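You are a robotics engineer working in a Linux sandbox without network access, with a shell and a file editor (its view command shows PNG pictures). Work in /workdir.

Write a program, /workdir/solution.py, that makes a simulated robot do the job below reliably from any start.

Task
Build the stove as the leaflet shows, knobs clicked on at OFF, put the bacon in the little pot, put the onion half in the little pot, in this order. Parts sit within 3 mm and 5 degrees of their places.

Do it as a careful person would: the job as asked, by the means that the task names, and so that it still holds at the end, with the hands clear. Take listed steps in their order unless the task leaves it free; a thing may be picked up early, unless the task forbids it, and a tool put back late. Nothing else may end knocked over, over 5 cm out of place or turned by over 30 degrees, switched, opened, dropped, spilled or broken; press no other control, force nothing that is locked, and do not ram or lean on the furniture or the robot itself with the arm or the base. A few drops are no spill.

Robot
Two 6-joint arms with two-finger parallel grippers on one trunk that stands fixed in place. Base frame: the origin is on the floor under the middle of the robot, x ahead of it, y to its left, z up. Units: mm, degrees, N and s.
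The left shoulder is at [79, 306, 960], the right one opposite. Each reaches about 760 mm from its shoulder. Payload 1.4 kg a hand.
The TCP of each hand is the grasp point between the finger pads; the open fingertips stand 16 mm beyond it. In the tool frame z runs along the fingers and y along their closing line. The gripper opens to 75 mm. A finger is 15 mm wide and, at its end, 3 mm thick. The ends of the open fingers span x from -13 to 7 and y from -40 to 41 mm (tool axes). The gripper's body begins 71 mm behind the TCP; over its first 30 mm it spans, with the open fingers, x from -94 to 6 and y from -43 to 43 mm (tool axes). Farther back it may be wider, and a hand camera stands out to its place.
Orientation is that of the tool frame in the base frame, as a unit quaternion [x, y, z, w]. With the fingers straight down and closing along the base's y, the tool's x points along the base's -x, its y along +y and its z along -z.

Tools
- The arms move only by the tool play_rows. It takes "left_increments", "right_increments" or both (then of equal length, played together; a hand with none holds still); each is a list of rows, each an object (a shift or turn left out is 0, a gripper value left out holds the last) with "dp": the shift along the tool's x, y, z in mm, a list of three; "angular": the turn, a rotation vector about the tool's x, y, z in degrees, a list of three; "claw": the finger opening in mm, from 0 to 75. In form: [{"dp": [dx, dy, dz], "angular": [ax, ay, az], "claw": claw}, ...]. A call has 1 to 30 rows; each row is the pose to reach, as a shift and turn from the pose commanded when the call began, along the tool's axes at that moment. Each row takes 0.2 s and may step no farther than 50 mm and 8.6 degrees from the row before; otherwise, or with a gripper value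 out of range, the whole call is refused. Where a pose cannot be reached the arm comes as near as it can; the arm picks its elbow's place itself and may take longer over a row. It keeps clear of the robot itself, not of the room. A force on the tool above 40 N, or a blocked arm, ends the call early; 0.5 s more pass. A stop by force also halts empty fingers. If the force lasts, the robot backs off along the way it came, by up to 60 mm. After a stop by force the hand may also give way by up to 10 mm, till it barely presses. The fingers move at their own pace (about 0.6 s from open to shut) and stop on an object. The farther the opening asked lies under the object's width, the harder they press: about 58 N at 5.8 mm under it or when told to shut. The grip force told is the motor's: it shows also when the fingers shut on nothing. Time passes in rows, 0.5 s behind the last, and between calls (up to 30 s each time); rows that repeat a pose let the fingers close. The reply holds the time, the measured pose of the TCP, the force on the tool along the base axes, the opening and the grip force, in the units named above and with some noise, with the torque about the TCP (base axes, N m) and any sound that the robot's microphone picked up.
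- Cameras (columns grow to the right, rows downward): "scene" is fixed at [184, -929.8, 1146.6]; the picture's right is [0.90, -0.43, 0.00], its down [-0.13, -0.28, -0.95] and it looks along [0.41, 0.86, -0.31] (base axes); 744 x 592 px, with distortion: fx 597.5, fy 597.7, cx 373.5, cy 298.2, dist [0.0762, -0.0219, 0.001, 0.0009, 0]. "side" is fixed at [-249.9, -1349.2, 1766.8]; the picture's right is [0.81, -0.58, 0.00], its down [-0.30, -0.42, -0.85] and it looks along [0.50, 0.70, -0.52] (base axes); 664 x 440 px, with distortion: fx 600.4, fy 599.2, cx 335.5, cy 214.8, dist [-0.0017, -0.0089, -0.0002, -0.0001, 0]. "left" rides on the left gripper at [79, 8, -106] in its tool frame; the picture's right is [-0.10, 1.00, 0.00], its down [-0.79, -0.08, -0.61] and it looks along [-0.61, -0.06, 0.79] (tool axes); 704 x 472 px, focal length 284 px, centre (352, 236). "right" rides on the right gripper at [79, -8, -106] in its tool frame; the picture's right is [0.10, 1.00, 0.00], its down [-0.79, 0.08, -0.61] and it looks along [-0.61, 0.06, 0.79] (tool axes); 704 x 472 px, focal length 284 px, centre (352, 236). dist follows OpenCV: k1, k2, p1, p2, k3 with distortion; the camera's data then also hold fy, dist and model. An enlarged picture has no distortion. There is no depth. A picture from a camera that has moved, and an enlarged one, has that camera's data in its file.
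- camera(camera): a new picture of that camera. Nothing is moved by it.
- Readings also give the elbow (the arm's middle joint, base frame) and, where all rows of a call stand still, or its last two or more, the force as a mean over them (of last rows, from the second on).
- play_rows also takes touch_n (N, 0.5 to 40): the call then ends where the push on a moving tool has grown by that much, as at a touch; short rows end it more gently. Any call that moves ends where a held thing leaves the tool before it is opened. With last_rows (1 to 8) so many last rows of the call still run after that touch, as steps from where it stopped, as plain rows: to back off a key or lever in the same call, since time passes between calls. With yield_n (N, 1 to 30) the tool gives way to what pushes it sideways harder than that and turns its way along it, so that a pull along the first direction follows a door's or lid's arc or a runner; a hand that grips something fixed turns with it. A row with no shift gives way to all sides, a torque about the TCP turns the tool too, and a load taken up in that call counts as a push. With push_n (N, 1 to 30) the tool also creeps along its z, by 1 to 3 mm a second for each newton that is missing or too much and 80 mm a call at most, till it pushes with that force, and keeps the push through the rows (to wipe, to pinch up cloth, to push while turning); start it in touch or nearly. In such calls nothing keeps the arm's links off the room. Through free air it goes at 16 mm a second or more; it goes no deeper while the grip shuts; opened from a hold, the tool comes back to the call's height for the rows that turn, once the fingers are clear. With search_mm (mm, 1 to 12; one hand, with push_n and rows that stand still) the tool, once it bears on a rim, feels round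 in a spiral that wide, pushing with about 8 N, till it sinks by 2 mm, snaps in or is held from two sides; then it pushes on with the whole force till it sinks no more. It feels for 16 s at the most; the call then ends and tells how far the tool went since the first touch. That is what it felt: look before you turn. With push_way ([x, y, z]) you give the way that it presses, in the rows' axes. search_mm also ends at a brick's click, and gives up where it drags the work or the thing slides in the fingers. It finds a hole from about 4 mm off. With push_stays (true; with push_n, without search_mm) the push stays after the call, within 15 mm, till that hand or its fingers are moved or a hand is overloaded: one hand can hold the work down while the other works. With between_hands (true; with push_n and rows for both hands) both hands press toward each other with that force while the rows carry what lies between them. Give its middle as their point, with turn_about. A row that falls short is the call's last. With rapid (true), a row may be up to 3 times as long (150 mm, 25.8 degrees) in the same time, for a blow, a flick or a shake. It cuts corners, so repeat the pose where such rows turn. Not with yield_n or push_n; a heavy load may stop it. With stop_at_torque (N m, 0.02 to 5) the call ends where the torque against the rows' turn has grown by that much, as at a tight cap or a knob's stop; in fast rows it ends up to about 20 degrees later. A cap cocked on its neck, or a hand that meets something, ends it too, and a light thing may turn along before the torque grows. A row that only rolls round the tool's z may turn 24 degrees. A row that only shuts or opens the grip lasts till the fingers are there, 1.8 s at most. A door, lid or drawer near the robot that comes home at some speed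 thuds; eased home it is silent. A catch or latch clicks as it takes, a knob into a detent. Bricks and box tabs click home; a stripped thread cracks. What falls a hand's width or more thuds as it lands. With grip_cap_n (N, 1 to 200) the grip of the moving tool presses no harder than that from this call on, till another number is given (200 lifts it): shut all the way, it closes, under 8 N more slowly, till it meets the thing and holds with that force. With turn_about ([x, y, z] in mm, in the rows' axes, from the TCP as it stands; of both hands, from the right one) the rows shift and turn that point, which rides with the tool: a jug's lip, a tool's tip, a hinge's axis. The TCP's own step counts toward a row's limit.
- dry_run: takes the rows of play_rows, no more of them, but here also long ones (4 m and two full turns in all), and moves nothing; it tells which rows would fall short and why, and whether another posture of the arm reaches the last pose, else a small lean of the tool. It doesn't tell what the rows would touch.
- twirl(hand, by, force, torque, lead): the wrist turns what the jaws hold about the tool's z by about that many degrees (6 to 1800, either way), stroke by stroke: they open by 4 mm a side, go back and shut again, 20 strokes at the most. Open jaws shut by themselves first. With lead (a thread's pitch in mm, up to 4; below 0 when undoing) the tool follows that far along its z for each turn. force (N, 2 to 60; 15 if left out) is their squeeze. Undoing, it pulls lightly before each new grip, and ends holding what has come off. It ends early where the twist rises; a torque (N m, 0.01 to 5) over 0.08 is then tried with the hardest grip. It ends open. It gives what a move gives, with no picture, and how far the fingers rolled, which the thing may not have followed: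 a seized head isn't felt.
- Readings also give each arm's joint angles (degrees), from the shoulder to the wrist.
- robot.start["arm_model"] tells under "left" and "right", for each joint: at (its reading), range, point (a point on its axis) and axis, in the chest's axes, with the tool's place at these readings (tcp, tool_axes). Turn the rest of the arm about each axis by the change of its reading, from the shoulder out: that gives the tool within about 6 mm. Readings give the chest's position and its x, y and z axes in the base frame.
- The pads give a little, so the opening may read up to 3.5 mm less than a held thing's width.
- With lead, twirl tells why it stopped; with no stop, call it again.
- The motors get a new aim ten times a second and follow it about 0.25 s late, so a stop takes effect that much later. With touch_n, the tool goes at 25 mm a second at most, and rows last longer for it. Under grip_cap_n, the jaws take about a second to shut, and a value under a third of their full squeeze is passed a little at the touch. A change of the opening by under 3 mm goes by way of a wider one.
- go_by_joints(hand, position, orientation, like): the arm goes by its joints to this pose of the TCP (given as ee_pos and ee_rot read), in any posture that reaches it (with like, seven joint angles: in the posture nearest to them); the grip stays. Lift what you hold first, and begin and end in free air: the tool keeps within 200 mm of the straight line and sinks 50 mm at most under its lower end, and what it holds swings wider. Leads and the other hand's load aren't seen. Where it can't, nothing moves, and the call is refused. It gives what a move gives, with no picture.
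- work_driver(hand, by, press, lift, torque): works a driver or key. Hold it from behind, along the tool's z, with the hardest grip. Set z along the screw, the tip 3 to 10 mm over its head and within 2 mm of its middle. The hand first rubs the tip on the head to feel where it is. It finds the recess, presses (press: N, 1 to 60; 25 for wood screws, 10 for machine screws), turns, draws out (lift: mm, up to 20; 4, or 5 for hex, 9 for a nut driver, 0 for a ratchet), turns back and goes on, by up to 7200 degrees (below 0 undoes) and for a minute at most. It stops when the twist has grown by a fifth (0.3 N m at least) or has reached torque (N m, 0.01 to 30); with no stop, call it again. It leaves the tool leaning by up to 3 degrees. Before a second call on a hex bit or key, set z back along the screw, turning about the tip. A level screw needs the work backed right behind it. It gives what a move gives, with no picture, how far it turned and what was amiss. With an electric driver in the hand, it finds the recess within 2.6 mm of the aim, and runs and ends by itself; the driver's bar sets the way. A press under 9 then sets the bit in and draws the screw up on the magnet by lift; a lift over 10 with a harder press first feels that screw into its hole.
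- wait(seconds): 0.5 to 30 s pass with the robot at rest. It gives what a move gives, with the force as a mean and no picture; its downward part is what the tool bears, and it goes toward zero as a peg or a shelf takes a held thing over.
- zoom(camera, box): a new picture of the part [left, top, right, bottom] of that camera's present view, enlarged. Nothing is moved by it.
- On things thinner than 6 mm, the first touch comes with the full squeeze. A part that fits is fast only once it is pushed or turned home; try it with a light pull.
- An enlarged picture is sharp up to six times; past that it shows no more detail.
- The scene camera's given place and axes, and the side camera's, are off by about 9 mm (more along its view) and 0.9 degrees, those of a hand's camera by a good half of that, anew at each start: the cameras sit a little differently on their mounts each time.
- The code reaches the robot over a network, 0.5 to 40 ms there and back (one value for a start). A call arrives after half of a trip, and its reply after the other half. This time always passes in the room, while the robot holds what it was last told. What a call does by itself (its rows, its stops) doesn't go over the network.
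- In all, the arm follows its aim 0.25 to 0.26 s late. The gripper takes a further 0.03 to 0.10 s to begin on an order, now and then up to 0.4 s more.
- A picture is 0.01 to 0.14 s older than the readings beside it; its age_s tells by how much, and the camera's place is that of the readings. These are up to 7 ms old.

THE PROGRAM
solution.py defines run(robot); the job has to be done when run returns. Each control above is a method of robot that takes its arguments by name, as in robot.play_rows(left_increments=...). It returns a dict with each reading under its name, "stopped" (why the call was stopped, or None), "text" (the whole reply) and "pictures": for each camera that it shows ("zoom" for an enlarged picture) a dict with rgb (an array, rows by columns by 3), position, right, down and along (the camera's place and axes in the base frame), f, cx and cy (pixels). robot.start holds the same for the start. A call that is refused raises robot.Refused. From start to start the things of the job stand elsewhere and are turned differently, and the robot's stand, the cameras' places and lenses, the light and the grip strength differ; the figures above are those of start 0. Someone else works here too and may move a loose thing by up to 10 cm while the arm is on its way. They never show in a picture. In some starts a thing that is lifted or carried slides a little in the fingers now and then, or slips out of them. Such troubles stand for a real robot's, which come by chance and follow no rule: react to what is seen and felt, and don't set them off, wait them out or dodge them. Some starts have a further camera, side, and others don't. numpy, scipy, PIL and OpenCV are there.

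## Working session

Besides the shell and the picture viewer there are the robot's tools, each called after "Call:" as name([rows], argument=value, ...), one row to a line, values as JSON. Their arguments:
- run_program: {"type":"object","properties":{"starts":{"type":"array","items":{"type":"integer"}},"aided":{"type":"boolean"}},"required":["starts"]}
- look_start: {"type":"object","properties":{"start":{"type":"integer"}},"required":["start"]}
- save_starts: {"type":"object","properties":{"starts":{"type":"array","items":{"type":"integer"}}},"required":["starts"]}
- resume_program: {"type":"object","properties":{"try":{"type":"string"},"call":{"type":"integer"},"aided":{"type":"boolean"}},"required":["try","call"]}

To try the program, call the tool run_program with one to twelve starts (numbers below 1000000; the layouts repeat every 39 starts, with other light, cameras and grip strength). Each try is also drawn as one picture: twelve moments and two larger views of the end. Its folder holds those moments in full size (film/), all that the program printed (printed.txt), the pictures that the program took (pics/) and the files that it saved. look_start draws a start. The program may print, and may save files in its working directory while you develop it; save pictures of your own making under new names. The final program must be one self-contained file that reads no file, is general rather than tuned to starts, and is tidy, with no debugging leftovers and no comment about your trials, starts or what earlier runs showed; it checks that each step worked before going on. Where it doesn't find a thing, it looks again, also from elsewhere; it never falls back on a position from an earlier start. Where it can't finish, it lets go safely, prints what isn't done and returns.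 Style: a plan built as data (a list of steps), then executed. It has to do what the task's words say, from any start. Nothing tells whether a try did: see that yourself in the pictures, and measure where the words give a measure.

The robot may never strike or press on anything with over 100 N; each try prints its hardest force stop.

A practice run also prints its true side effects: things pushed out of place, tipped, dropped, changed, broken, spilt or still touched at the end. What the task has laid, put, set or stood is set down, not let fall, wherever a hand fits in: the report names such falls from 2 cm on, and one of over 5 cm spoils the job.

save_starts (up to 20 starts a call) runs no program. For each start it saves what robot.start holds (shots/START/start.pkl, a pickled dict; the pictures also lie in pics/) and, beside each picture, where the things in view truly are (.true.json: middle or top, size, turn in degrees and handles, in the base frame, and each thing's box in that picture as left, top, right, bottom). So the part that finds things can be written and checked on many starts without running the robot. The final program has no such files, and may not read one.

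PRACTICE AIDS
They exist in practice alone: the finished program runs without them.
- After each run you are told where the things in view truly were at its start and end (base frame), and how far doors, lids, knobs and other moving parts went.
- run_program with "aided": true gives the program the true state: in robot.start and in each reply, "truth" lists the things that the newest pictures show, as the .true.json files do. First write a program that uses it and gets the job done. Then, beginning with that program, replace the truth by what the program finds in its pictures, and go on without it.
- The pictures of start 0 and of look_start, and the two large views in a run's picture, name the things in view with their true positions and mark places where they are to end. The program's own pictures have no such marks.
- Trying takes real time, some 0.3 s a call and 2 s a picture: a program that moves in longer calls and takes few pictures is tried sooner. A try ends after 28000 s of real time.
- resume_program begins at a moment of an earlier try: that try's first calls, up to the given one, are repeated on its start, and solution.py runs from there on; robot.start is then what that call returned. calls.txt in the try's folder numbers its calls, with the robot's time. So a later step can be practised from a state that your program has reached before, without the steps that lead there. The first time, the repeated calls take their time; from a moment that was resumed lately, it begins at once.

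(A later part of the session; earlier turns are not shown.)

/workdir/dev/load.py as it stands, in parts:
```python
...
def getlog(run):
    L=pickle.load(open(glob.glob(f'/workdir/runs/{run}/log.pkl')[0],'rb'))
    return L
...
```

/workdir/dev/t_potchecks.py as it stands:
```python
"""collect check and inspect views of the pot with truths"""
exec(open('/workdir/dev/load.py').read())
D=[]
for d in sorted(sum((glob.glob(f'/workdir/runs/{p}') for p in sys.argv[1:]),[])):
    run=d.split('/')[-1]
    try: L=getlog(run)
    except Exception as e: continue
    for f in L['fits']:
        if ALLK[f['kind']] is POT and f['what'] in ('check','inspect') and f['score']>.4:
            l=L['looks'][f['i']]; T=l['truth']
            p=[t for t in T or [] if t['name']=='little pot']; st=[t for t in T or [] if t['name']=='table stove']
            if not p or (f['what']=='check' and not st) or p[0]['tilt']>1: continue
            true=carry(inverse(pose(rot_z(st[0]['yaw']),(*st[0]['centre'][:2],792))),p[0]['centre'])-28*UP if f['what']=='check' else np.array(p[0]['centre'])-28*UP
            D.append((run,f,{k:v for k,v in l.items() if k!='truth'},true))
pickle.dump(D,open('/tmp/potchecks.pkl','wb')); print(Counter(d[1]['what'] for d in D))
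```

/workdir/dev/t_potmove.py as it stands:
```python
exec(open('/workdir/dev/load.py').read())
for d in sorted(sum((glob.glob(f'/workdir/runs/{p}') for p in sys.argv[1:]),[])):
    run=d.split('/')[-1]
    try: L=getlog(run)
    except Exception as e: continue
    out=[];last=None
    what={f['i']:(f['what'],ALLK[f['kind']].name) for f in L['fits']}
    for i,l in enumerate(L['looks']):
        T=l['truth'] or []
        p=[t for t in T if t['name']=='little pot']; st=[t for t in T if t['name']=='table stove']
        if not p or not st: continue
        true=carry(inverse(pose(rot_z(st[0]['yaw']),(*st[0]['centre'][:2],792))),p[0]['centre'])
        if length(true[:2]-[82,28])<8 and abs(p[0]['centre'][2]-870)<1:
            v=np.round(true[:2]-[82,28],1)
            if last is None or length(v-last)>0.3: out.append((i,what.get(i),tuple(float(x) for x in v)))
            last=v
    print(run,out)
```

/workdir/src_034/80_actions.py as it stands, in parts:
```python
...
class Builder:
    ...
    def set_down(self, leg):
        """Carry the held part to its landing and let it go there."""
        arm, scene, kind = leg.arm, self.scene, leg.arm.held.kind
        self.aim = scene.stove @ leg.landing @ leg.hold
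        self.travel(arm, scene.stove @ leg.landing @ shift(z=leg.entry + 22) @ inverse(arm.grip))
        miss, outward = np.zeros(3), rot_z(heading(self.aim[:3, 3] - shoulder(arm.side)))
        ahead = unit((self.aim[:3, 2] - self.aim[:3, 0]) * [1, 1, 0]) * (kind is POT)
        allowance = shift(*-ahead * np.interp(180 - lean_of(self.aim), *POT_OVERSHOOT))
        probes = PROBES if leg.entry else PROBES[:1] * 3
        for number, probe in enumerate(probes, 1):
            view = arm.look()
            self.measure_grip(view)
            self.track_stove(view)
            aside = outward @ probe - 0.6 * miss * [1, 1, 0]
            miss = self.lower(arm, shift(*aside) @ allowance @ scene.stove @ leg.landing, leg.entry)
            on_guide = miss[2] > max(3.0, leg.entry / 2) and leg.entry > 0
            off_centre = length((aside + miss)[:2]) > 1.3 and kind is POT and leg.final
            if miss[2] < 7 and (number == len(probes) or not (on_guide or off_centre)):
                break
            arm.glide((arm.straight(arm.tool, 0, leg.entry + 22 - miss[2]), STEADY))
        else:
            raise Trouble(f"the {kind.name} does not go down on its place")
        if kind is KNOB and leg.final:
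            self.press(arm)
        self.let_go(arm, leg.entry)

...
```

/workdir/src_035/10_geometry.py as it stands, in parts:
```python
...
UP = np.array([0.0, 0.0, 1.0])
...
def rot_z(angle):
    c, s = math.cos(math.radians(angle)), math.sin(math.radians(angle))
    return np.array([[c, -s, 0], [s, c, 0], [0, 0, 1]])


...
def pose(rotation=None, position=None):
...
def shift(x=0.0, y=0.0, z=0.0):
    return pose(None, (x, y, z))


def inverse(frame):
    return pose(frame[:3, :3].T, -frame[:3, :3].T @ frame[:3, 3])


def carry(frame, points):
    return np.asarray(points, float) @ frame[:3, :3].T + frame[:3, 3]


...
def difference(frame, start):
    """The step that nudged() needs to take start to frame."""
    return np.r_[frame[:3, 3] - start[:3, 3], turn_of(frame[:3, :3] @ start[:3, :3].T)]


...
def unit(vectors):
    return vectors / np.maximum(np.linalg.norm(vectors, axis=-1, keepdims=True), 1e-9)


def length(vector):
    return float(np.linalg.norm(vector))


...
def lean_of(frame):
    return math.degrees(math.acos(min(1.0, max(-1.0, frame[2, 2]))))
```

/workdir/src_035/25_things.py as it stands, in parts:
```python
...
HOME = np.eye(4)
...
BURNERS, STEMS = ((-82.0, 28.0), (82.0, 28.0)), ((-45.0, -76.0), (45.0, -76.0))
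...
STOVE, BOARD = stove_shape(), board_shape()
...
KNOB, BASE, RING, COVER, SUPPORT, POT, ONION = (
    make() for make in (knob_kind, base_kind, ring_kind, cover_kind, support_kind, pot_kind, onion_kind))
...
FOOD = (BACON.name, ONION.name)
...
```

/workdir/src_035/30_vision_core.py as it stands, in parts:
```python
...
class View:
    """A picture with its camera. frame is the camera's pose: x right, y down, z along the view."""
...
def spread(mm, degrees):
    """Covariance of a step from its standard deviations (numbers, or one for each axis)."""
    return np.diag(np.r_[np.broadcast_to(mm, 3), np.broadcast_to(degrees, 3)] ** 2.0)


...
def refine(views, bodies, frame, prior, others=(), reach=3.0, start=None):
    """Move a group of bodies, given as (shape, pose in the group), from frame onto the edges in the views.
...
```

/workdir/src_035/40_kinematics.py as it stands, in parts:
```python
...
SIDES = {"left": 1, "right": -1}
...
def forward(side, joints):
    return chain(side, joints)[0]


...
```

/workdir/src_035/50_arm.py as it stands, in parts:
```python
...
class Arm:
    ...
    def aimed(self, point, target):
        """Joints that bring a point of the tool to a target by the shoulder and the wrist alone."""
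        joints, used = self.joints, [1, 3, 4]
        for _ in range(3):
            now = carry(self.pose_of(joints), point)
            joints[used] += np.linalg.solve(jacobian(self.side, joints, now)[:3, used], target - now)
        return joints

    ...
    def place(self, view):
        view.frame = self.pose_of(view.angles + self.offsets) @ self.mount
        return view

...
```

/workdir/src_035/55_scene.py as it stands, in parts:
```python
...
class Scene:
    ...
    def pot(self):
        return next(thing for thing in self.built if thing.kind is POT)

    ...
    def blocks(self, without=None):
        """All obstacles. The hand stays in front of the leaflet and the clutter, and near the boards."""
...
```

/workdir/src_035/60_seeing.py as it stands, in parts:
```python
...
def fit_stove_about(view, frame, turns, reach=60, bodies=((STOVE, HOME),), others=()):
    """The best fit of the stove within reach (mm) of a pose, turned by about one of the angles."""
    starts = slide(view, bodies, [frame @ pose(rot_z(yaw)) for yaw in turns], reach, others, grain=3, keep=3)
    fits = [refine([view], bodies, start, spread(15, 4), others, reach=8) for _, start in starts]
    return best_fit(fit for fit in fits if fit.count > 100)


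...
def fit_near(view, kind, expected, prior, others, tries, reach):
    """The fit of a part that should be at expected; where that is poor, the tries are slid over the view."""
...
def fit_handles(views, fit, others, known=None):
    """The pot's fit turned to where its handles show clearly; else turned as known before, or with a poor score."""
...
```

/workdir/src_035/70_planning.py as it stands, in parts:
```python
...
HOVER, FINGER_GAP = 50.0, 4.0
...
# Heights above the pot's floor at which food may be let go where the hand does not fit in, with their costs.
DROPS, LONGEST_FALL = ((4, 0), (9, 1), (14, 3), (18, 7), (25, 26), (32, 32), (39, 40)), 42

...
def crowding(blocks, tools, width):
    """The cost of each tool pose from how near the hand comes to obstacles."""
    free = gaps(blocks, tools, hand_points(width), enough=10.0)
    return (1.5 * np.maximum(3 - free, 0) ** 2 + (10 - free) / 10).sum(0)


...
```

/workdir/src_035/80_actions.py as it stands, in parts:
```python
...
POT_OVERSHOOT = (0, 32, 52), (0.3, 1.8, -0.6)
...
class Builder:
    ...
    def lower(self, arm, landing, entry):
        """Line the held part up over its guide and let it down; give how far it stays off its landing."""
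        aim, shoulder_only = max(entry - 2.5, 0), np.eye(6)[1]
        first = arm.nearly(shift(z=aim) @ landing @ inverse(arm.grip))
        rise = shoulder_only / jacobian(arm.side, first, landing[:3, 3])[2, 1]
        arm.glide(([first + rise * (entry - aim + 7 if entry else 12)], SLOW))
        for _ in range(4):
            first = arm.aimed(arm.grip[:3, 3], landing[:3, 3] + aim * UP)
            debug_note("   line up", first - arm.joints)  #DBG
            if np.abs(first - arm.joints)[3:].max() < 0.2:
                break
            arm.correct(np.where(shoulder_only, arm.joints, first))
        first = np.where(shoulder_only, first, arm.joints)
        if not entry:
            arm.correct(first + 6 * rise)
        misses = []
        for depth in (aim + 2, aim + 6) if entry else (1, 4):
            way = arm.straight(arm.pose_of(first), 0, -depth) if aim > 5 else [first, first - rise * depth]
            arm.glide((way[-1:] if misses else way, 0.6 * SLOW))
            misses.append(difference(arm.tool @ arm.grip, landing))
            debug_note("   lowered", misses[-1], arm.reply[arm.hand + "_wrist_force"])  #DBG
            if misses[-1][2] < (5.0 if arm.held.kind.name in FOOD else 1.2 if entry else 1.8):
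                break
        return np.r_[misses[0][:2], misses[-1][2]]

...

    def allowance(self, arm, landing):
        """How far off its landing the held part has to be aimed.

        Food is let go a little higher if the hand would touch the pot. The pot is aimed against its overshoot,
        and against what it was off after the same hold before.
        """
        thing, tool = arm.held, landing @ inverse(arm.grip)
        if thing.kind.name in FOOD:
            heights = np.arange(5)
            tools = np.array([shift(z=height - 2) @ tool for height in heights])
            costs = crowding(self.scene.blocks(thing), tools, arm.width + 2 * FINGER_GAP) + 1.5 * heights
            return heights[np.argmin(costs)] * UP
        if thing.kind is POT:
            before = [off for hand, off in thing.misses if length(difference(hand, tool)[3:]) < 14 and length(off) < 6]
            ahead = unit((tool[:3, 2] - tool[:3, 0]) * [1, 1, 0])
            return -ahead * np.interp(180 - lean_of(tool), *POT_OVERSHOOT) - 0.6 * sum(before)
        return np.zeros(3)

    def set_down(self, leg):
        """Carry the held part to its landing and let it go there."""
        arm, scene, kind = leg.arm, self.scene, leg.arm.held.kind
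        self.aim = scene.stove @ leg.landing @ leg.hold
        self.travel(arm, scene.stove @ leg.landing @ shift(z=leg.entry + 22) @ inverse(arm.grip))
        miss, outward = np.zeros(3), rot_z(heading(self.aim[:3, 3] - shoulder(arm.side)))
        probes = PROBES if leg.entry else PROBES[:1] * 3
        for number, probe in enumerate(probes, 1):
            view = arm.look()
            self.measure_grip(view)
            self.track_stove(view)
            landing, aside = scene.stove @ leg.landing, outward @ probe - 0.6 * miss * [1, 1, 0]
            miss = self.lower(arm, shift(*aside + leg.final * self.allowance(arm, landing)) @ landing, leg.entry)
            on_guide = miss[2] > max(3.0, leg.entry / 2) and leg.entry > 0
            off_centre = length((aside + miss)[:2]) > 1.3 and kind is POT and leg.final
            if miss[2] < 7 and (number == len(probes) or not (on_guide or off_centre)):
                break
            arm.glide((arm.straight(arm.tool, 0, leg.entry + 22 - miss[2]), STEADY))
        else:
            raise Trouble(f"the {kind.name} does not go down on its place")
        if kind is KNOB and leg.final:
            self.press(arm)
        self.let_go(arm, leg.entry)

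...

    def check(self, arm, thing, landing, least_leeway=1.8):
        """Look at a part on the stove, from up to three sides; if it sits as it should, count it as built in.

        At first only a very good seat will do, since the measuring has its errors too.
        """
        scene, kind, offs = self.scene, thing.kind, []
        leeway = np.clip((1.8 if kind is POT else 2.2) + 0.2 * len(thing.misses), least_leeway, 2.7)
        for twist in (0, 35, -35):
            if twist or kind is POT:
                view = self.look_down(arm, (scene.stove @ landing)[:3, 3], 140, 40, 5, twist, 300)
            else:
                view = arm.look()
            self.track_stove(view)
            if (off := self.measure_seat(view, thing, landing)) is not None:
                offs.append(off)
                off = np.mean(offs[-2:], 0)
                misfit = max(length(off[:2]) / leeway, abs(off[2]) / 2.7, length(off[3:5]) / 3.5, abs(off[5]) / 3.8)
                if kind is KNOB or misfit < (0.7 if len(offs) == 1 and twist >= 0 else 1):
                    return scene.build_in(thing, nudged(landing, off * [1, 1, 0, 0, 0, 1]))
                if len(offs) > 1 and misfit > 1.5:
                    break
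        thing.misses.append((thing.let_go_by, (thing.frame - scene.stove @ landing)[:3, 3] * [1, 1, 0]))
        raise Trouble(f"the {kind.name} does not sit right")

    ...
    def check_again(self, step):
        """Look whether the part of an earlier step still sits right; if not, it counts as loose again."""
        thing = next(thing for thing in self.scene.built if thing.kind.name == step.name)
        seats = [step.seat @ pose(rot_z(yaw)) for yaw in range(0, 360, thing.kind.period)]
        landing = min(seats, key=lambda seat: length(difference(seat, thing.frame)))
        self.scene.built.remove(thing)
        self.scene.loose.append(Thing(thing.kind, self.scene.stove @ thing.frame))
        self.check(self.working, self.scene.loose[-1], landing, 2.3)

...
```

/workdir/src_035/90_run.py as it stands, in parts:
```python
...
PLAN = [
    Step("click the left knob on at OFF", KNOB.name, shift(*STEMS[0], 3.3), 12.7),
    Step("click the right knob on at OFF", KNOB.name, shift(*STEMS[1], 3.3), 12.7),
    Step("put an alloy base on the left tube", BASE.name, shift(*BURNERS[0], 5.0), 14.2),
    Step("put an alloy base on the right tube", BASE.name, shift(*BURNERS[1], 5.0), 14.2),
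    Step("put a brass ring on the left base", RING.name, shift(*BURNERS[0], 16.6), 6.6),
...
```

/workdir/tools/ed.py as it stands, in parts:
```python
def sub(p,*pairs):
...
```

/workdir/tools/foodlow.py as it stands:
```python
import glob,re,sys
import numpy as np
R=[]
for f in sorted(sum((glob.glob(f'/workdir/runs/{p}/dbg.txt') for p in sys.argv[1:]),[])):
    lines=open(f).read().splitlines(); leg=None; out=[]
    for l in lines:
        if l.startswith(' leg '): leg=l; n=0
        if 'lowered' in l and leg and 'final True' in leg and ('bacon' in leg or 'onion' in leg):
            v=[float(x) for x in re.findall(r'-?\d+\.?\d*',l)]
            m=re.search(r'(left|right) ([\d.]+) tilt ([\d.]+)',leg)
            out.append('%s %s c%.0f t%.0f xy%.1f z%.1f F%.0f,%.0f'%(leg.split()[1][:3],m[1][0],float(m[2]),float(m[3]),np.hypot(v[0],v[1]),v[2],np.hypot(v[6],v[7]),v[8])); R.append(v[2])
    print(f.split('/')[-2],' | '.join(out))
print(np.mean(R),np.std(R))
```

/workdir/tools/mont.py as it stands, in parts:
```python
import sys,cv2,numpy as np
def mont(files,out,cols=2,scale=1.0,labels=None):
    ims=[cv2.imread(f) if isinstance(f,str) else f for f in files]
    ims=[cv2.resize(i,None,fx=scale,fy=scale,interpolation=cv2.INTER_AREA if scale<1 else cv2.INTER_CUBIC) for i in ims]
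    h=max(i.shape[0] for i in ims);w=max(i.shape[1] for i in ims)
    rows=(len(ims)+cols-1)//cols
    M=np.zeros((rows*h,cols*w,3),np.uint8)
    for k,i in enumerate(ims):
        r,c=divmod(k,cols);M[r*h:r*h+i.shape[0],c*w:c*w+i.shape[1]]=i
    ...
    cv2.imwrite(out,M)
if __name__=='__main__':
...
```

Call:
run_program(starts=[29,68,107,146], aided=true)

```text
start 29: the program ran to its end; ended at 718 s after 352 calls; force stops 0; side effects: onion half was let fall 4 cm into its place; picture: runs/037_start29/film.png
truly, at the start (base frame, mm): table stove middle [635.0, 75.0, 775.0], turned -90.0 degrees; alloy ring base middle [450.0, 326.0, 758.0], turned -7.0 degrees; brass flame ring middle [579.0, 300.0, 755.0], turned 20.0 degrees; black flame cover middle [543.0, -151.0, 756.0], turned 177.0 degrees; pan support middle [494.0, 527.0, 772.0], turned 85.0 degrees; alloy ring base middle [477.0, 226.0, 749.0], turned -2.0 degrees; brass flame ring middle [469.0, 12.0, 746.0], turned 96.0 degrees; black flame cover middle [433.0, -161.0, 753.0], turned -103.0 degrees; pan support middle [670.0, 448.0, 774.0], turned -45.0 degrees; little pot middle [673.0, -291.0, 777.0], turned -89.0 degrees; stove knob middle [402.0, -262.0, 753.0], turned 65.0 degrees; stove knob middle [531.0, -241.0, 762.0], turned -50.0 degrees; bacon middle [491.0, -392.0, 758.0], turned -13.0 degrees; little pot top [673.0, -291.0, 753.0], turned 91.0 degrees; onion half middle [562.0, -361.0, 763.0], turned -38.0 degrees; stove grate board middle [600.0, 390.0, 759.0], turned -90.0 degrees
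truly, at the end (base frame, mm): table stove middle [635.0, 75.0, 775.0], turned -90.0 degrees; alloy ring base middle [663.0, 157.0, 806.0], turned -28.0 degrees; brass flame ring middle [663.0, -8.0, 815.0], turned -9.0 degrees; black flame cover middle [661.0, 156.0, 823.0], turned -175.0 degrees; pan support middle [663.0, 156.0, 817.0], turned 1.0 degrees; alloy ring base middle [663.0, -7.0, 806.0], turned -23.0 degrees; brass flame ring middle [662.0, 156.0, 815.0], turned 114.0 degrees; black flame cover middle [663.0, -7.0, 823.0], turned -74.0 degrees; pan support middle [663.0, -6.0, 817.0], turned -90.0 degrees; little pot middle [662.0, -6.0, 870.0], turned -92.0 degrees; stove knob middle [559.0, 30.0, 809.0], turned -89.0 degrees; stove knob middle [559.0, 120.0, 809.0], turned -90.0 degrees; bacon middle [689.0, -15.0, 859.0], turned 37.0 degrees; little pot top [662.0, -6.0, 846.0], turned 88.0 degrees; onion half middle [652.0, 4.0, 860.0], turned -19.0 degrees; stove grate board middle [600.0, 390.0, 759.0], turned -90.0 degrees
the little pot does not sit right
the little pot does not show in the hand as it was taken

start 68: the program ran to its end; ended at 895 s after 459 calls; force stops 0; side effects: none; picture: runs/037_start68/film.png
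truly, at the start (base frame, mm): table stove middle [635.0, 75.0, 775.0], turned -90.0 degrees; alloy ring base middle [450.0, 326.0, 758.0], turned -7.0 degrees; brass flame ring middle [579.0, 300.0, 755.0], turned 20.0 degrees; black flame cover middle [543.0, -151.0, 756.0], turned 177.0 degrees; pan support middle [494.0, 527.0, 772.0], turned 85.0 degrees; alloy ring base middle [477.0, 226.0, 749.0], turned -2.0 degrees; brass flame ring middle [469.0, 12.0, 746.0], turned 96.0 degrees; black flame cover middle [433.0, -161.0, 753.0], turned -103.0 degrees; pan support middle [670.0, 448.0, 774.0], turned -45.0 degrees; little pot middle [673.0, -291.0, 777.0], turned -89.0 degrees; stove knob middle [402.0, -262.0, 753.0], turned 65.0 degrees; stove knob middle [531.0, -241.0, 762.0], turned -50.0 degrees; bacon middle [491.0, -392.0, 758.0], turned -13.0 degrees; little pot top [673.0, -291.0, 753.0], turned 91.0 degrees; onion half middle [562.0, -361.0, 763.0], turned -38.0 degrees; stove grate board middle [600.0, 390.0, 759.0], turned -90.0 degrees
truly, at the end (base frame, mm): table stove middle [635.0, 75.0, 775.0], turned -90.0 degrees; alloy ring base middle [663.0, 156.0, 806.0], turned -63.0 degrees; brass flame ring middle [663.0, -7.0, 815.0], turned 0.0 degrees; black flame cover middle [662.0, 155.0, 823.0], turned 146.0 degrees; pan support middle [663.0, 157.0, 817.0], turned 0.0 degrees; alloy ring base middle [663.0, -7.0, 806.0], turned -3.0 degrees; brass flame ring middle [663.0, 156.0, 815.0], turned 85.0 degrees; black flame cover middle [662.0, -7.0, 823.0], turned -74.0 degrees; pan support middle [663.0, -8.0, 817.0], turned -90.0 degrees; little pot middle [664.0, -6.0, 870.0], turned -91.0 degrees; stove knob middle [559.0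, 30.0, 809.0], turned -90.0 degrees; stove knob middle [559.0, 120.0, 809.0], turned -90.0 degrees; bacon middle [691.0, -14.0, 859.0], turned 33.0 degrees; little pot top [664.0, -6.0, 846.0], turned 89.0 degrees; onion half middle [629.0, -28.0, 863.0], turned -104.0 degrees; stove grate board middle [600.0, 390.0, 759.0], turned -90.0 degrees
the left arm did not get there: stopped in row 10 (left hand): the held thing left the tool; the commanded pose is now the measured one
the fingers did not get round the alloy base
the left arm did not get there: stopped in row 10 (left hand): the held thing left the tool; the commanded pose is now the measured one
the right arm did not get there: stopped in row 11 (right hand): the held thing left the tool; the commanded pose is now the measured one
the little pot does not sit right
the little pot does not sit right

start 107: the program ran to its end; ended at 729 s after 353 calls; force stops 0; side effects: bacon was let fall 2 cm into its place; onion half was let fall 3 cm into its place; picture: runs/037_start107/film.png
truly, at the start (base frame, mm): table stove middle [635.0, 75.0, 775.0], turned -90.0 degrees; alloy ring base middle [450.0, 326.0, 758.0], turned -7.0 degrees; brass flame ring middle [579.0, 300.0, 755.0], turned 20.0 degrees; black flame cover middle [543.0, -151.0, 756.0], turned 177.0 degrees; pan support middle [494.0, 527.0, 772.0], turned 85.0 degrees; alloy ring base middle [477.0, 226.0, 749.0], turned -2.0 degrees; brass flame ring middle [469.0, 12.0, 746.0], turned 96.0 degrees; black flame cover middle [433.0, -161.0, 753.0], turned -103.0 degrees; pan support middle [670.0, 448.0, 774.0], turned -45.0 degrees; little pot middle [673.0, -291.0, 777.0], turned -89.0 degrees; stove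 knob middle [402.0, -262.0, 753.0], turned 65.0 degrees; stove knob middle [531.0, -241.0, 762.0], turned -50.0 degrees; bacon middle [491.0, -392.0, 758.0], turned -13.0 degrees; little pot top [673.0, -291.0, 753.0], turned 91.0 degrees; onion half middle [562.0, -361.0, 763.0], turned -38.0 degrees; little pot board middle [605.0, -244.0, 759.0], turned -89.0 degrees
truly, at the end (base frame, mm): table stove middle [635.0, 75.0, 775.0], turned -90.0 degrees; alloy ring base middle [664.0, 157.0, 806.0], turned -28.0 degrees; brass flame ring middle [664.0, 157.0, 815.0], turned 10.0 degrees; black flame cover middle [664.0, 157.0, 823.0], turned -174.0 degrees; pan support middle [663.0, 157.0, 817.0], turned 0.0 degrees; alloy ring base middle [663.0, -7.0, 806.0], turned -47.0 degrees; brass flame ring middle [662.0, -7.0, 815.0], turned 85.0 degrees; black flame cover middle [662.0, -7.0, 823.0], turned -83.0 degrees; pan support middle [664.0, -6.0, 817.0], turned -90.0 degrees; little pot middle [664.0, -6.0, 870.0], turned -90.0 degrees; stove knob middle [559.0, 30.0, 809.0], turned -89.0 degrees; stove knob middle [559.0, 120.0, 809.0], turned -89.0 degrees; bacon middle [688.0, -18.0, 859.0], turned 29.0 degrees; little pot top [664.0, -6.0, 846.0], turned 90.0 degrees; onion half middle [647.0, -3.0, 860.0], turned -14.0 degrees; stove grate board middle [600.0, 390.0, 759.0], turned -90.0 degrees
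the little pot does not sit right

start 146: the program ran to its end; ended at 698 s after 343 calls; force stops 0; side effects: none; picture: runs/037_start146/film.png
truly, at the start (base frame, mm): table stove middle [635.0, 75.0, 775.0], turned -90.0 degrees; alloy ring base middle [450.0, 326.0, 758.0], turned -7.0 degrees; brass flame ring middle [579.0, 300.0, 755.0], turned 20.0 degrees; black flame cover middle [543.0, -151.0, 756.0], turned 177.0 degrees; pan support middle [494.0, 527.0, 772.0], turned 85.0 degrees; alloy ring base middle [477.0, 226.0, 749.0], turned -2.0 degrees; brass flame ring middle [469.0, 12.0, 746.0], turned 96.0 degrees; black flame cover middle [433.0, -161.0, 753.0], turned -103.0 degrees; pan support middle [670.0, 448.0, 774.0], turned -45.0 degrees; little pot middle [673.0, -291.0, 777.0], turned -89.0 degrees; stove knob middle [402.0, -262.0, 753.0], turned 65.0 degrees; stove knob middle [531.0, -241.0, 762.0], turned -50.0 degrees; bacon middle [491.0, -392.0, 758.0], turned -13.0 degrees; little pot top [673.0, -291.0, 753.0], turned 91.0 degrees; onion half middle [562.0, -361.0, 763.0], turned -38.0 degrees; stove grate board middle [600.0, 390.0, 759.0], turned -90.0 degrees
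truly, at the end (base frame, mm): table stove middle [635.0, 75.0, 775.0], turned -90.0 degrees; alloy ring base middle [663.0, 157.0, 806.0], turned -28.0 degrees; brass flame ring middle [663.0, 157.0, 815.0], turned 10.0 degrees; black flame cover middle [663.0, 157.0, 823.0], turned -174.0 degrees; pan support middle [663.0, 157.0, 817.0], turned 0.0 degrees; alloy ring base middle [663.0, -6.0, 806.0], turned -23.0 degrees; brass flame ring middle [662.0, -6.0, 815.0], turned 97.0 degrees; black flame cover middle [662.0, -7.0, 823.0], turned -73.0 degrees; pan support middle [663.0, -6.0, 817.0], turned -90.0 degrees; little pot middle [662.0, -6.0, 870.0], turned -92.0 degrees; stove knob middle [559.0, 30.0, 809.0], turned -89.0 degrees; stove knob middle [559.0, 120.0, 809.0], turned -90.0 degrees; bacon middle [687.0, -16.0, 859.0], turned 24.0 degrees; little pot top [662.0, -6.0, 846.0], turned 88.0 degrees; onion half middle [643.0, -22.0, 870.0], turned -10.0 degrees; stove grate board middle [600.0, 390.0, 759.0], turned -90.0 degrees
```

View /workdir/view/m36.png

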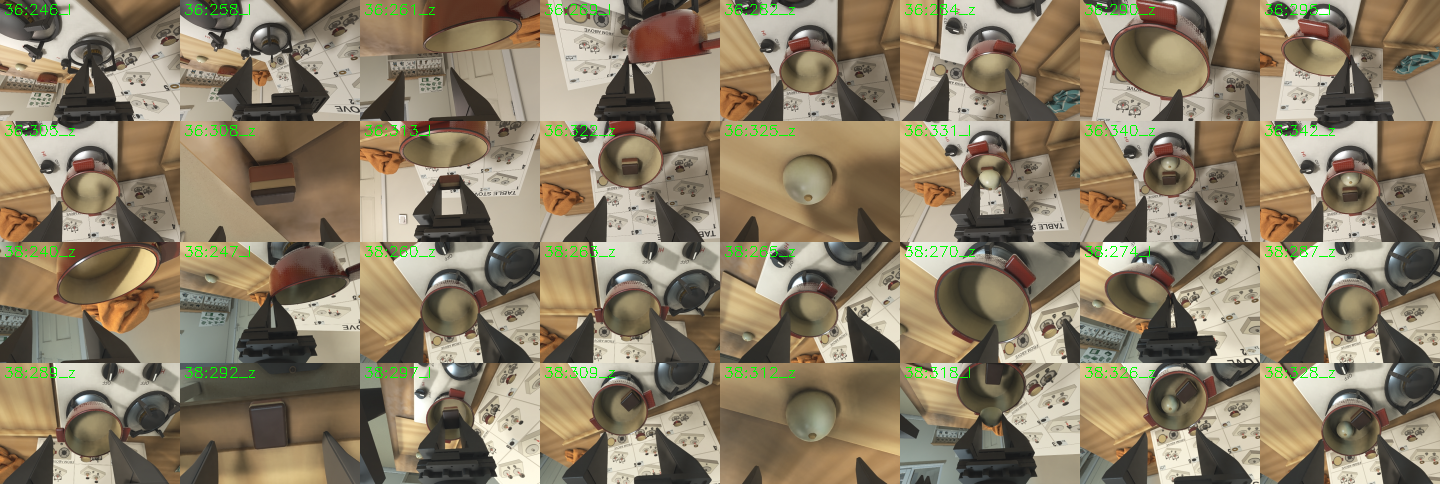

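```bash
cd /workdir; export OMP_NUM_THREADS=1 OPENBLAS_NUM_THREADS=1; python dev/t_potmove.py '037_*'; python dev/t_nudge2.py '037_*'; python tools/foodlow.py '037_*'; for r in runs/03[3-7]_*; do [ -f $r/dbg.txt ] && n=$(grep -c "STEP see that" $r/dbg.txt) && [ "$n" -gt 1 ] && echo $r $n; done; python dev/t_potchecks.py '02[5-9]_*' '03[0-7]_*'
```

```text
037_start107 [(56, ('check', 'little pot'), (-3.0, 0.0)), (60, ('check', 'little pot'), (-1.0, 1.0))]
037_start146 [(58, ('check', 'little pot'), (-1.0, 0.0)), (62, ('check', 'bacon'), (-1.0, -1.0))]
037_start29 [(52, ('check', 'little pot'), (-2.0, 0.0)), (57, ('inspect', 'little pot'), (-6.0, 0.0)), (61, ('check', 'little pot'), (-1.0, -1.0))]
037_start68 [(69, ('check', 'little pot'), (-3.0, -1.0)), (73, ('check', 'little pot'), (2.0, -1.0)), (78, ('check', 'little pot'), (-1.0, 1.0))]
037_start107  bac gap  -5.4 open(+14)  -3.2 slide  4.7 16.9 | oni gap   1.0 open(+ 9)   0.7 slide  0.6  0.3
037_start146  bac gap  -3.9 open(+12)  -3.4 slide  3.9 12.1 | oni gap  -1.8 open(+10)  -3.5 slide  0.6  0.3
037_start29   bac gap   2.6 open(+10)   3.0 slide  0.7  3.0 | oni gap   4.9 open(+12)   2.5 slide  0.3  1.8
037_start68   bac gap   2.9 open(+10)   3.0 slide  0.5  1.8 | oni gap   2.2 open(+10)   0.9 slide  1.3  1.2
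037_start107 bac r c14 t41 xy1.2 z3.8 F1,1 | oni r c47 t33 xy1.5 z-8.7 F3,1
037_start146 bac r c14 t41 xy0.7 z-1.6 F1,2 | oni r c41 t33 xy0.5 z-8.1 F2,2
037_start29 bac r c14 t41 xy0.7 z-2.4 F1,1 | oni r c47 t33 xy1.1 z-2.4 F1,1
037_start68 bac r c14 t41 xy0.7 z-1.4 F1,1 | oni r c41 t33 xy1.3 z-2.1 F0,2
-2.8725 3.713589065849909
Counter({'check': 291, 'inspect': 124})
```

```bash
cd /workdir; export OMP_NUM_THREADS=1 OPENBLAS_NUM_THREADS=1; for s in 107 146; do sed -n '/STEP put the onion/,/check/p' runs/037_start$s/dbg.txt | grep -v "take miss" | cut -c1-190; done; cat > dev/t_foodpath.py <<'EOF'
exec(open('/workdir/dev/load.py').read())
run=sys.argv[1]; L=getlog(run)
F=[f for f in L['follow'] if f['held']==sys.argv[2]][-7:]
for f in F:
    s=SIDES[f['h']]; a=forward(s,f['want']); b=forward(s,f['got'])
    print('%.1f'%f['clock'],len(f['path']),'want',f['want'],'miss',f['got']-f['want'],'ways',f['ways'].astype(int),'trim',f['trim'],'tcp',difference(b,a)[:3], 'z',b[2,3].round(1))
EOF
python dev/t_foodpath.py 037_start107 'onion half'; python dev/t_foodpath.py 037_start146 'onion half'
```

```text
STEP put the onion half in the little pot 697.41
 leg onion half right 50.28 tilt 33.00 final True [-8.4  45.34 97.39  5.56 91.08  1.17] [ 30.08  57.55  49.59  25.49 107.08  11.77]
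   inspect #64 onion half 0.75 101 [-0.52  2.5   3.58  0.29 -0.34  0.  ] lean 0.28 z 751.35
 leg onion half right 47.48 tilt 33.00 final True [-8.27 44.69 97.62  5.95 90.79  1.51] [ 30.08  57.55  49.59  25.49 107.08  11.77]
   gripped 39.80 44 13.20 [ 0.09 -0.68  1.1  -0.26 -0.02 -0.03]
   kept/slid 0.61 70.96 0.64 70.61 1.06
   in hand #65 onion half 0.61 70 [ 0.   -0.07  0.63 -0.13  0.07  0.3 ] lean 17.86 z 926.14
   stove 0.57 709.93 [ 2.29 -2.12  1.91  0.01  0.17 -0.19]
   line up [ 0.    1.03  0.    1.   -0.32  0.  ]
   line up [ 0.    1.15  0.    0.53 -0.16  0.  ]
   line up [ 0.    1.12  0.   -0.14 -0.12  0.  ]
   lowered [-0.3  -1.47 -8.67 -0.43  0.74  0.45] (2.30 1.60 1.10)
   stove 0.54 1160.61 [-0.39  0.9   1.07  0.14 -0.21  0.01]
   check #66 onion half 0.65 0 [ -1.96  -1.47 -38.66   3.36  17.66 -19.81] lean 0.27 z 847.80
STEP put the onion half in the little pot 656.79
 leg onion half right 46.33 tilt 33.00 final True [-8.55 45.7  96.53  6.13 90.74  1.12] [27.11 54.69 56.45 20.6  99.45  1.05]
   inspect #63 onion half 0.77 99 [-1.99  2.21  3.35 -0.06 -0.33 -0.  ] lean 0.33 z 749.80
 leg onion half right 41.42 tilt 33.00 final True [-8.33 44.85 97.19  6.31 90.81  1.34] [27.11 54.69 56.45 20.6  99.45  1.05]
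   gripped 39.80 44 12.80 [-0.39  1.22 -0.45  0.26  0.09  0.15]
   kept/slid 0.59 69.58 0.60 68.48 1.04
   in hand #64 onion half 0.59 69 [ 0.1  -0.23  0.54  0.18  0.18  0.2 ] lean 17.68 z 924.43
   stove 0.55 733.81 [ 0.55 -1.82  1.24  0.05  0.01 -0.12]
   line up [ 0.    0.77  0.    0.04 -0.22  0.  ]
   line up [0.   0.87 0.   0.13 0.09 0.  ]
   lowered [-0.17 -0.51 -8.13 -0.28  0.74  0.24] (2.20 -0.60 1.90)
   stove 0.54 1194.22 [ 0.34 -0.24  1.71  0.05 -0.12  0.21]
   check #65 onion half 0.56 0 [  8.66   6.57 -31.64 -13.58  35.68 -32.4 ] lean 25.52 z 847.70
697.9 25 want [ 31.17  52.2   48.27  29.33 106.18  19.13] miss [ 0.51 -0.31  0.55 -0.04  0.23  0.27] ways [ 1 -1  1 -1  1  1] trim [0. 0. 0. 0. 0. 0.] tcp [-3.7   3.81 -0.32] z 951.9
700.6 5 want [ 30.07  55.25  46.06  27.31 105.85  18.3 ] miss [ 0.01 -0.13 -0.03 -0.91 -0.25 -0.41] ways [-1  1 -1 -1 -1 -1] trim [0. 0. 0. 0. 0. 0.] tcp [2.31 1.95 4.13] z 944.3
701.6 1 want [ 30.08  55.12  46.03  27.49 105.29  17.88] miss [ 0.11  0.07 -0.44 -0.19  0.1   0.03] ways [ 0  0  0  1 -1  0] trim [0. 0. 0. 0. 0. 0.] tcp [1.16 1.76 2.92] z 944.1
702.5 1 want [ 30.18  55.19  45.59  27.87 105.24  17.91] miss [ 0.06 -0.06  0.1   0.04  0.08 -0.03] ways [ 0  0  0  1 -1  0] trim [0.   0.   0.   0.02 0.   0.  ] tcp [-0.56  0.12 -0.18] z 942.3
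705.3 10 want [ 30.24  56.35  50.03  23.54 105.33  17.88] miss [-0.    0.57  0.13 -0.26 -0.05 -0.02] ways [ 0  1  1 -1  0  0] trim [0.   0.   0.   0.02 0.   0.  ] tcp [-0.16  0.   -6.49] z 903.4
664.4 25 want [28.12 48.12 55.93 24.9  98.02  8.45] miss [ 0.38  0.4  -0.51  0.29  0.2   0.45] ways [ 1 -1  1 -1  1  0] trim [0. 0. 0. 0. 0. 0.] tcp [-1.16  3.8  -1.38] z 949.1
667.0 5 want [26.94 51.5  52.63 23.68 97.16  7.71] miss [ 0.02  0.31 -0.42  0.31 -0.01 -0.13] ways [-1  1 -1 -1 -1 -1] trim [0. 0. 0. 0. 0. 0.] tcp [ 0.15  0.23 -1.19] z 940.1
667.9 1 want [26.96 51.8  52.21 24.02 96.94  7.58] miss [ 0.05  0.02 -0.24  0.14 -0.12  0.04] ways [ 0  0  0  0 -1  0] trim [0. 0. 0. 0. 0. 0.] tcp [-0.08  0.96  1.19] z 941.2
670.9 11 want [27.   53.21 57.05 18.59 96.83  7.62] miss [ 0.04  0.67 -0.14  0.12  0.06 -0.01] ways [ 0  1  1 -1  0  0] trim [0. 0. 0. 0. 0. 0.] tcp [-0.57 -0.   -6.52] z 898.7
```

```bash
cd /workdir; export OMP_NUM_THREADS=1 OPENBLAS_NUM_THREADS=1; cat runs/036_start29/pics/455_zoom.json | cut -c1-500; sed -n '/^class View/,/def pixels/p' src/30_vision_core.py; grep -n "def nudged" -A4 src/10_geometry.py; grep -n "def difference" -A4 src/10_geometry.py; grep -n "def camera_frame" -A5 src/*.py
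```

```text
{"position": [433.7, -116.9, 1035.6], "right": [-0.4307, 0.9015, 0.0429], "down": [0.2775, 0.0871, 0.9568], "along": [0.8588, 0.424, -0.2877], "f": 476.8, "cx": 352.8, "cy": 388.0, "age_s": 0.022}
class View:
    """A picture with its camera. frame is the camera's pose: x right, y down, z along the view."""

    def __init__(self, picture, frame=None, blind=None):
        self.rgb = np.ascontiguousarray(picture["rgb"])
        self.f, self.centre = picture["f"], np.array([picture["cx"], picture["cy"]])
        if picture.get("dist") is not None:
            lens = np.array([[self.f, 0, picture["cx"]], [0, picture.get("fy", self.f), picture["cy"]], [0, 0, 1]])
            ideal = np.array([[self.f, 0, picture["cx"]], [0, self.f, picture["cy"]], [0, 0, 1]])
            self.rgb = cv2.undistort(self.rgb, lens, np.asarray(picture["dist"], float), None, ideal)
        self.frame = camera_frame(picture) if frame is None else frame
        self.size = np.array(self.rgb.shape[1::-1])
        self.blind = np.zeros(self.rgb.shape[:2], np.uint8) if blind is None else blind
        self.blurred, self.colours = {}, None

    @property
    def tones(self):
        return cv2.transform(cv2.LUT(self.rgb, np.log(np.arange(256, dtype=np.float32) + DARKNESS)), TONE_AXES.T)

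    def pixels(self, points):
57:def nudged(frame, step):
58-    """The frame shifted by step[:3] and turned about its own origin by step[3:], in the outer axes."""
59-    return pose(turn(step[3:]) @ frame[:3, :3], frame[:3, 3] + step[:3])
60-
61-
62:def difference(frame, start):
63-    """The step that nudged() needs to take start to frame."""
64-    return np.r_[frame[:3, 3] - start[:3, 3], turn_of(frame[:3, :3] @ start[:3, :3].T)]
65-
66-
src/30_vision_core.py:93:def camera_frame(picture):
src/30_vision_core.py-94-    axes = np.array([picture["right"], picture["down"], picture["along"]]).T
src/30_vision_core.py-95-    return pose(Rotation.from_matrix(axes).as_matrix(), picture["position"])
src/30_vision_core.py-96-
src/30_vision_core.py-97-
src/30_vision_core.py-98-def spread(mm, degrees):
```

```bash
cd /workdir; export OMP_NUM_THREADS=1 OPENBLAS_NUM_THREADS=1; cat > dev/t_offline_pot.py <<'EOF'
exec(open('/workdir/dev/load.py').read())
import json
d='/workdir/runs/036_start29/pics/'
S=pose(rot_z(-90),(635,75,792)); seat=shift(*BURNERS[1],49.9)
bodies=[(STOVE,HOME)]+[(s.name==KNOB.name and KNOB.shape or {BASE.name:BASE,RING.name:RING,COVER.name:COVER,SUPPORT.name:SUPPORT}.get(s.name,KNOB).shape,s.seat) for s in PLAN[:10]]
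for n in sys.argv[1:]:
    p=json.load(open(d+n+'_zoom.json')); p['rgb']=cv2.imread(d+n+'_zoom.png')[...,::-1]; v=View(p)
    v.blind=(cv2.dilate((cv2.blur(v.rgb.max(2),(9,9))<0).astype(np.uint8),np.ones((3,3))))
    best=None
    for dz in (-20,-10,0,10,20):
        f=fit_stove_about(v,shift(z=dz)@S,range(-8,9,4),70,bodies)
        if best is None or f.score*f.count>best.score*best.count: best=f
    f=refine([v],bodies,best.frame,spread(5,2),[(POT.shape,best.frame@seat)],3)
    v.frame=S@inverse(f.frame)@v.frame
    others=[(s,S@fr) for s,fr in bodies]; place=S@seat
    g=fit_near(v,POT,place,spread(2.5,(3,3,4)),others,[place@pose(rot_z(y)) for y in (0,-8,8)],15); g=fit_handles([v],g,others)
    sight=g.frame[:3,3]-v.frame[:3,3]; level=sight*[1,1,0]; sunk=place[2,3]+2-g.frame[2,3]; err=level*sunk/-sight[2]-1.65*unit(level)
    print(n,'stove %.2f %d pot %.2f'%(f.score,f.count,g.score),difference(inverse(S)@shift(*-err)@g.frame,seat))
EOF
python dev/t_offline_pot.py 415 417 435 453 455 457 459 481 483 508 510 513 572 574
```

```text
415 stove 0.54 1512 pot 0.64 [ 0.23  0.06  0.97 -0.55 -0.18 -3.37]
417 stove 0.51 1531 pot 0.61 [-0.05 -0.08 -0.65 -0.18  0.28 -3.03]
435 stove 0.50 1005 pot 0.65 [ 0.41 -0.64  0.62 -0.33 -0.06 -3.21]
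453 stove 0.53 1444 pot 0.61 [-1.06 -1.38  0.83 -0.42 -0.09 -5.2 ]
455 stove 0.54 1506 pot 0.61 [-0.97 -1.52  0.77 -0.45 -0.17 -5.55]
457 stove 0.51 1528 pot 0.60 [ -1.24  -1.54  -0.78   0.52   0.37 175.25]
459 stove 0.52 1207 pot 0.55 [-0.48 -1.66  0.62 -0.4  -0.39 -5.61]
481 stove 0.54 1508 pot 0.59 [-2.66  3.94  0.9  -0.5  -0.12  2.31]
483 stove 0.51 1521 pot 0.60 [-2.93  3.47 -0.4  -0.26  0.26  2.57]
508 stove 0.55 1511 pot 0.60 [ 1.76 -1.92  0.69 -0.56 -0.05 -0.17]
510 stove 0.51 1528 pot 0.63 [   1.39   -2.01   -0.77   -0.52   -0.55 -179.69]
513 stove 0.52 1212 pot 0.55 [ 1.91 -2.01  0.81 -0.4  -0.37 -0.65]
572 stove 0.54 1514 pot 0.60 [ 1.26 -1.57  0.76 -0.49 -0.1  -1.37]
574 stove 0.51 1531 pot 0.61 [ 0.91 -1.68 -0.67 -0.29  0.34 -0.81]
```

```bash
cd /workdir/tools && python - <<'EOF'
from ed import sub
import re
src=open('/workdir/src/80_actions.py').read()
old=src[src.index('    def allowance('):src.index('    def set_down(')]
sub('80_actions.py',
(old,'''    def target_of(self, leg):
        """The pose at which the held part is aimed.

        The pot is aimed against its overshoot, and against what it was off after the same hold before.
        Food may end a little off its landing, if that keeps the hand off the pot.
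        """
        arm, thing, landing = leg.arm, leg.arm.held, self.scene.stove @ leg.landing
        if leg.final and thing.kind is POT:
            tool = landing @ inverse(arm.grip)
            before = [off for hand, off in thing.misses if length(difference(hand, tool)[3:]) < 14 and length(off) < 6]
            ahead = unit((tool[:3, 2] - tool[:3, 0]) * [1, 1, 0])
            return shift(*-ahead * np.interp(180 - lean_of(tool), *POT_OVERSHOOT) - 0.6 * sum(before)) @ landing
        if leg.final and thing.kind.name in FOOD:
            tool, middle = landing @ leg.hold, UP * thing.kind.height / 2
            slid = carry(tool @ arm.grip, middle) - carry(landing, middle)
            offs = np.array([height * UP + share * slid for height in range(5) for share in (0, 0.5, 1)])
            tools = np.array([shift(*off - slid) @ tool for off in offs])
            costs = crowding(self.scene.blocks(thing), shift(z=-1) @ tools, arm.width + 2 * FINGER_GAP)
            return tools[np.argmin(costs + offs ** 2 @ [0.3, 0.3, 0.5])] @ arm.grip
        return landing

'''),
('''            landing, aside = scene.stove @ leg.landing, outward @ probe - 0.6 * miss * [1, 1, 0]
            miss = self.lower(arm, shift(*aside + leg.final * self.allowance(arm, landing)) @ landing, leg.entry)
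''','''            aside = outward @ probe - 0.6 * miss * [1, 1, 0]
            miss = self.lower(arm, shift(*aside) @ self.target_of(leg), leg.entry)
'''),
('''        misses = []
        for depth in (aim + 2, aim + 6) if entry else (1, 4):
''','''        depths, near = ((aim + 2, aim + 6), 1.2) if entry else ((1, 4), 1.8)
        if arm.held.kind.name in FOOD:
            depths, near = ((aim - 3, aim + 1, aim + 5), 2.5) if entry else (depths, 5.0)
        misses = []
        for depth in depths:
'''),
('''            if misses[-1][2] < (5.0 if arm.held.kind.name in FOOD else 1.2 if entry else 1.8):
''','''            if misses[-1][2] < near:
'''),
('def check(self, arm, thing, landing, least_leeway=1.8):','def check(self, arm, thing, landing, leeway=None):'),
('''        leeway = np.clip((1.8 if kind is POT else 2.2) + 0.2 * len(thing.misses), least_leeway, 2.7)
''','''        leeway = leeway or min((1.8 if kind is POT else 2.2) + 0.2 * len(thing.misses), 2.7)
'''),
('''                misfit = max(length(off[:2]) / leeway, abs(off[2]) / 2.7, length(off[3:5]) / 3.5, abs(off[5]) / 3.8)
''','''                misfit = max(max(length(off[:2]), abs(off[5]) / 1.6) / leeway, abs(off[2]) / 2.7, length(off[3:5]) / 3.5)
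'''),
('landing, 2.3)','landing, 2.75)'))
sub('70_planning.py',('(39, 40)), 42','(39, 40)), 40'))
EOF
cd /workdir; awk 'length>120 && !/#DBG/' src/*.py; grep -n "def shift" -A3 src/10_geometry.py; export OMP_NUM_THREADS=1 OPENBLAS_NUM_THREADS=1; python dev/t_plan.py 0 1 4 6 14 2 3 c14 > /tmp/plan_after.txt;  diff <(cut -d' ' -f1,3- /tmp/plan_before.txt) <(cut -d' ' -f1,3- /tmp/plan_after.txt)
```

```text
                misfit = max(max(length(off[:2]), abs(off[5]) / 1.6) / leeway, abs(off[2]) / 2.7, length(off[3:5]) / 3.5)
45:def shift(x=0.0, y=0.0, z=0.0):
46-    return pose(None, (x, y, z))
47-
48-
```

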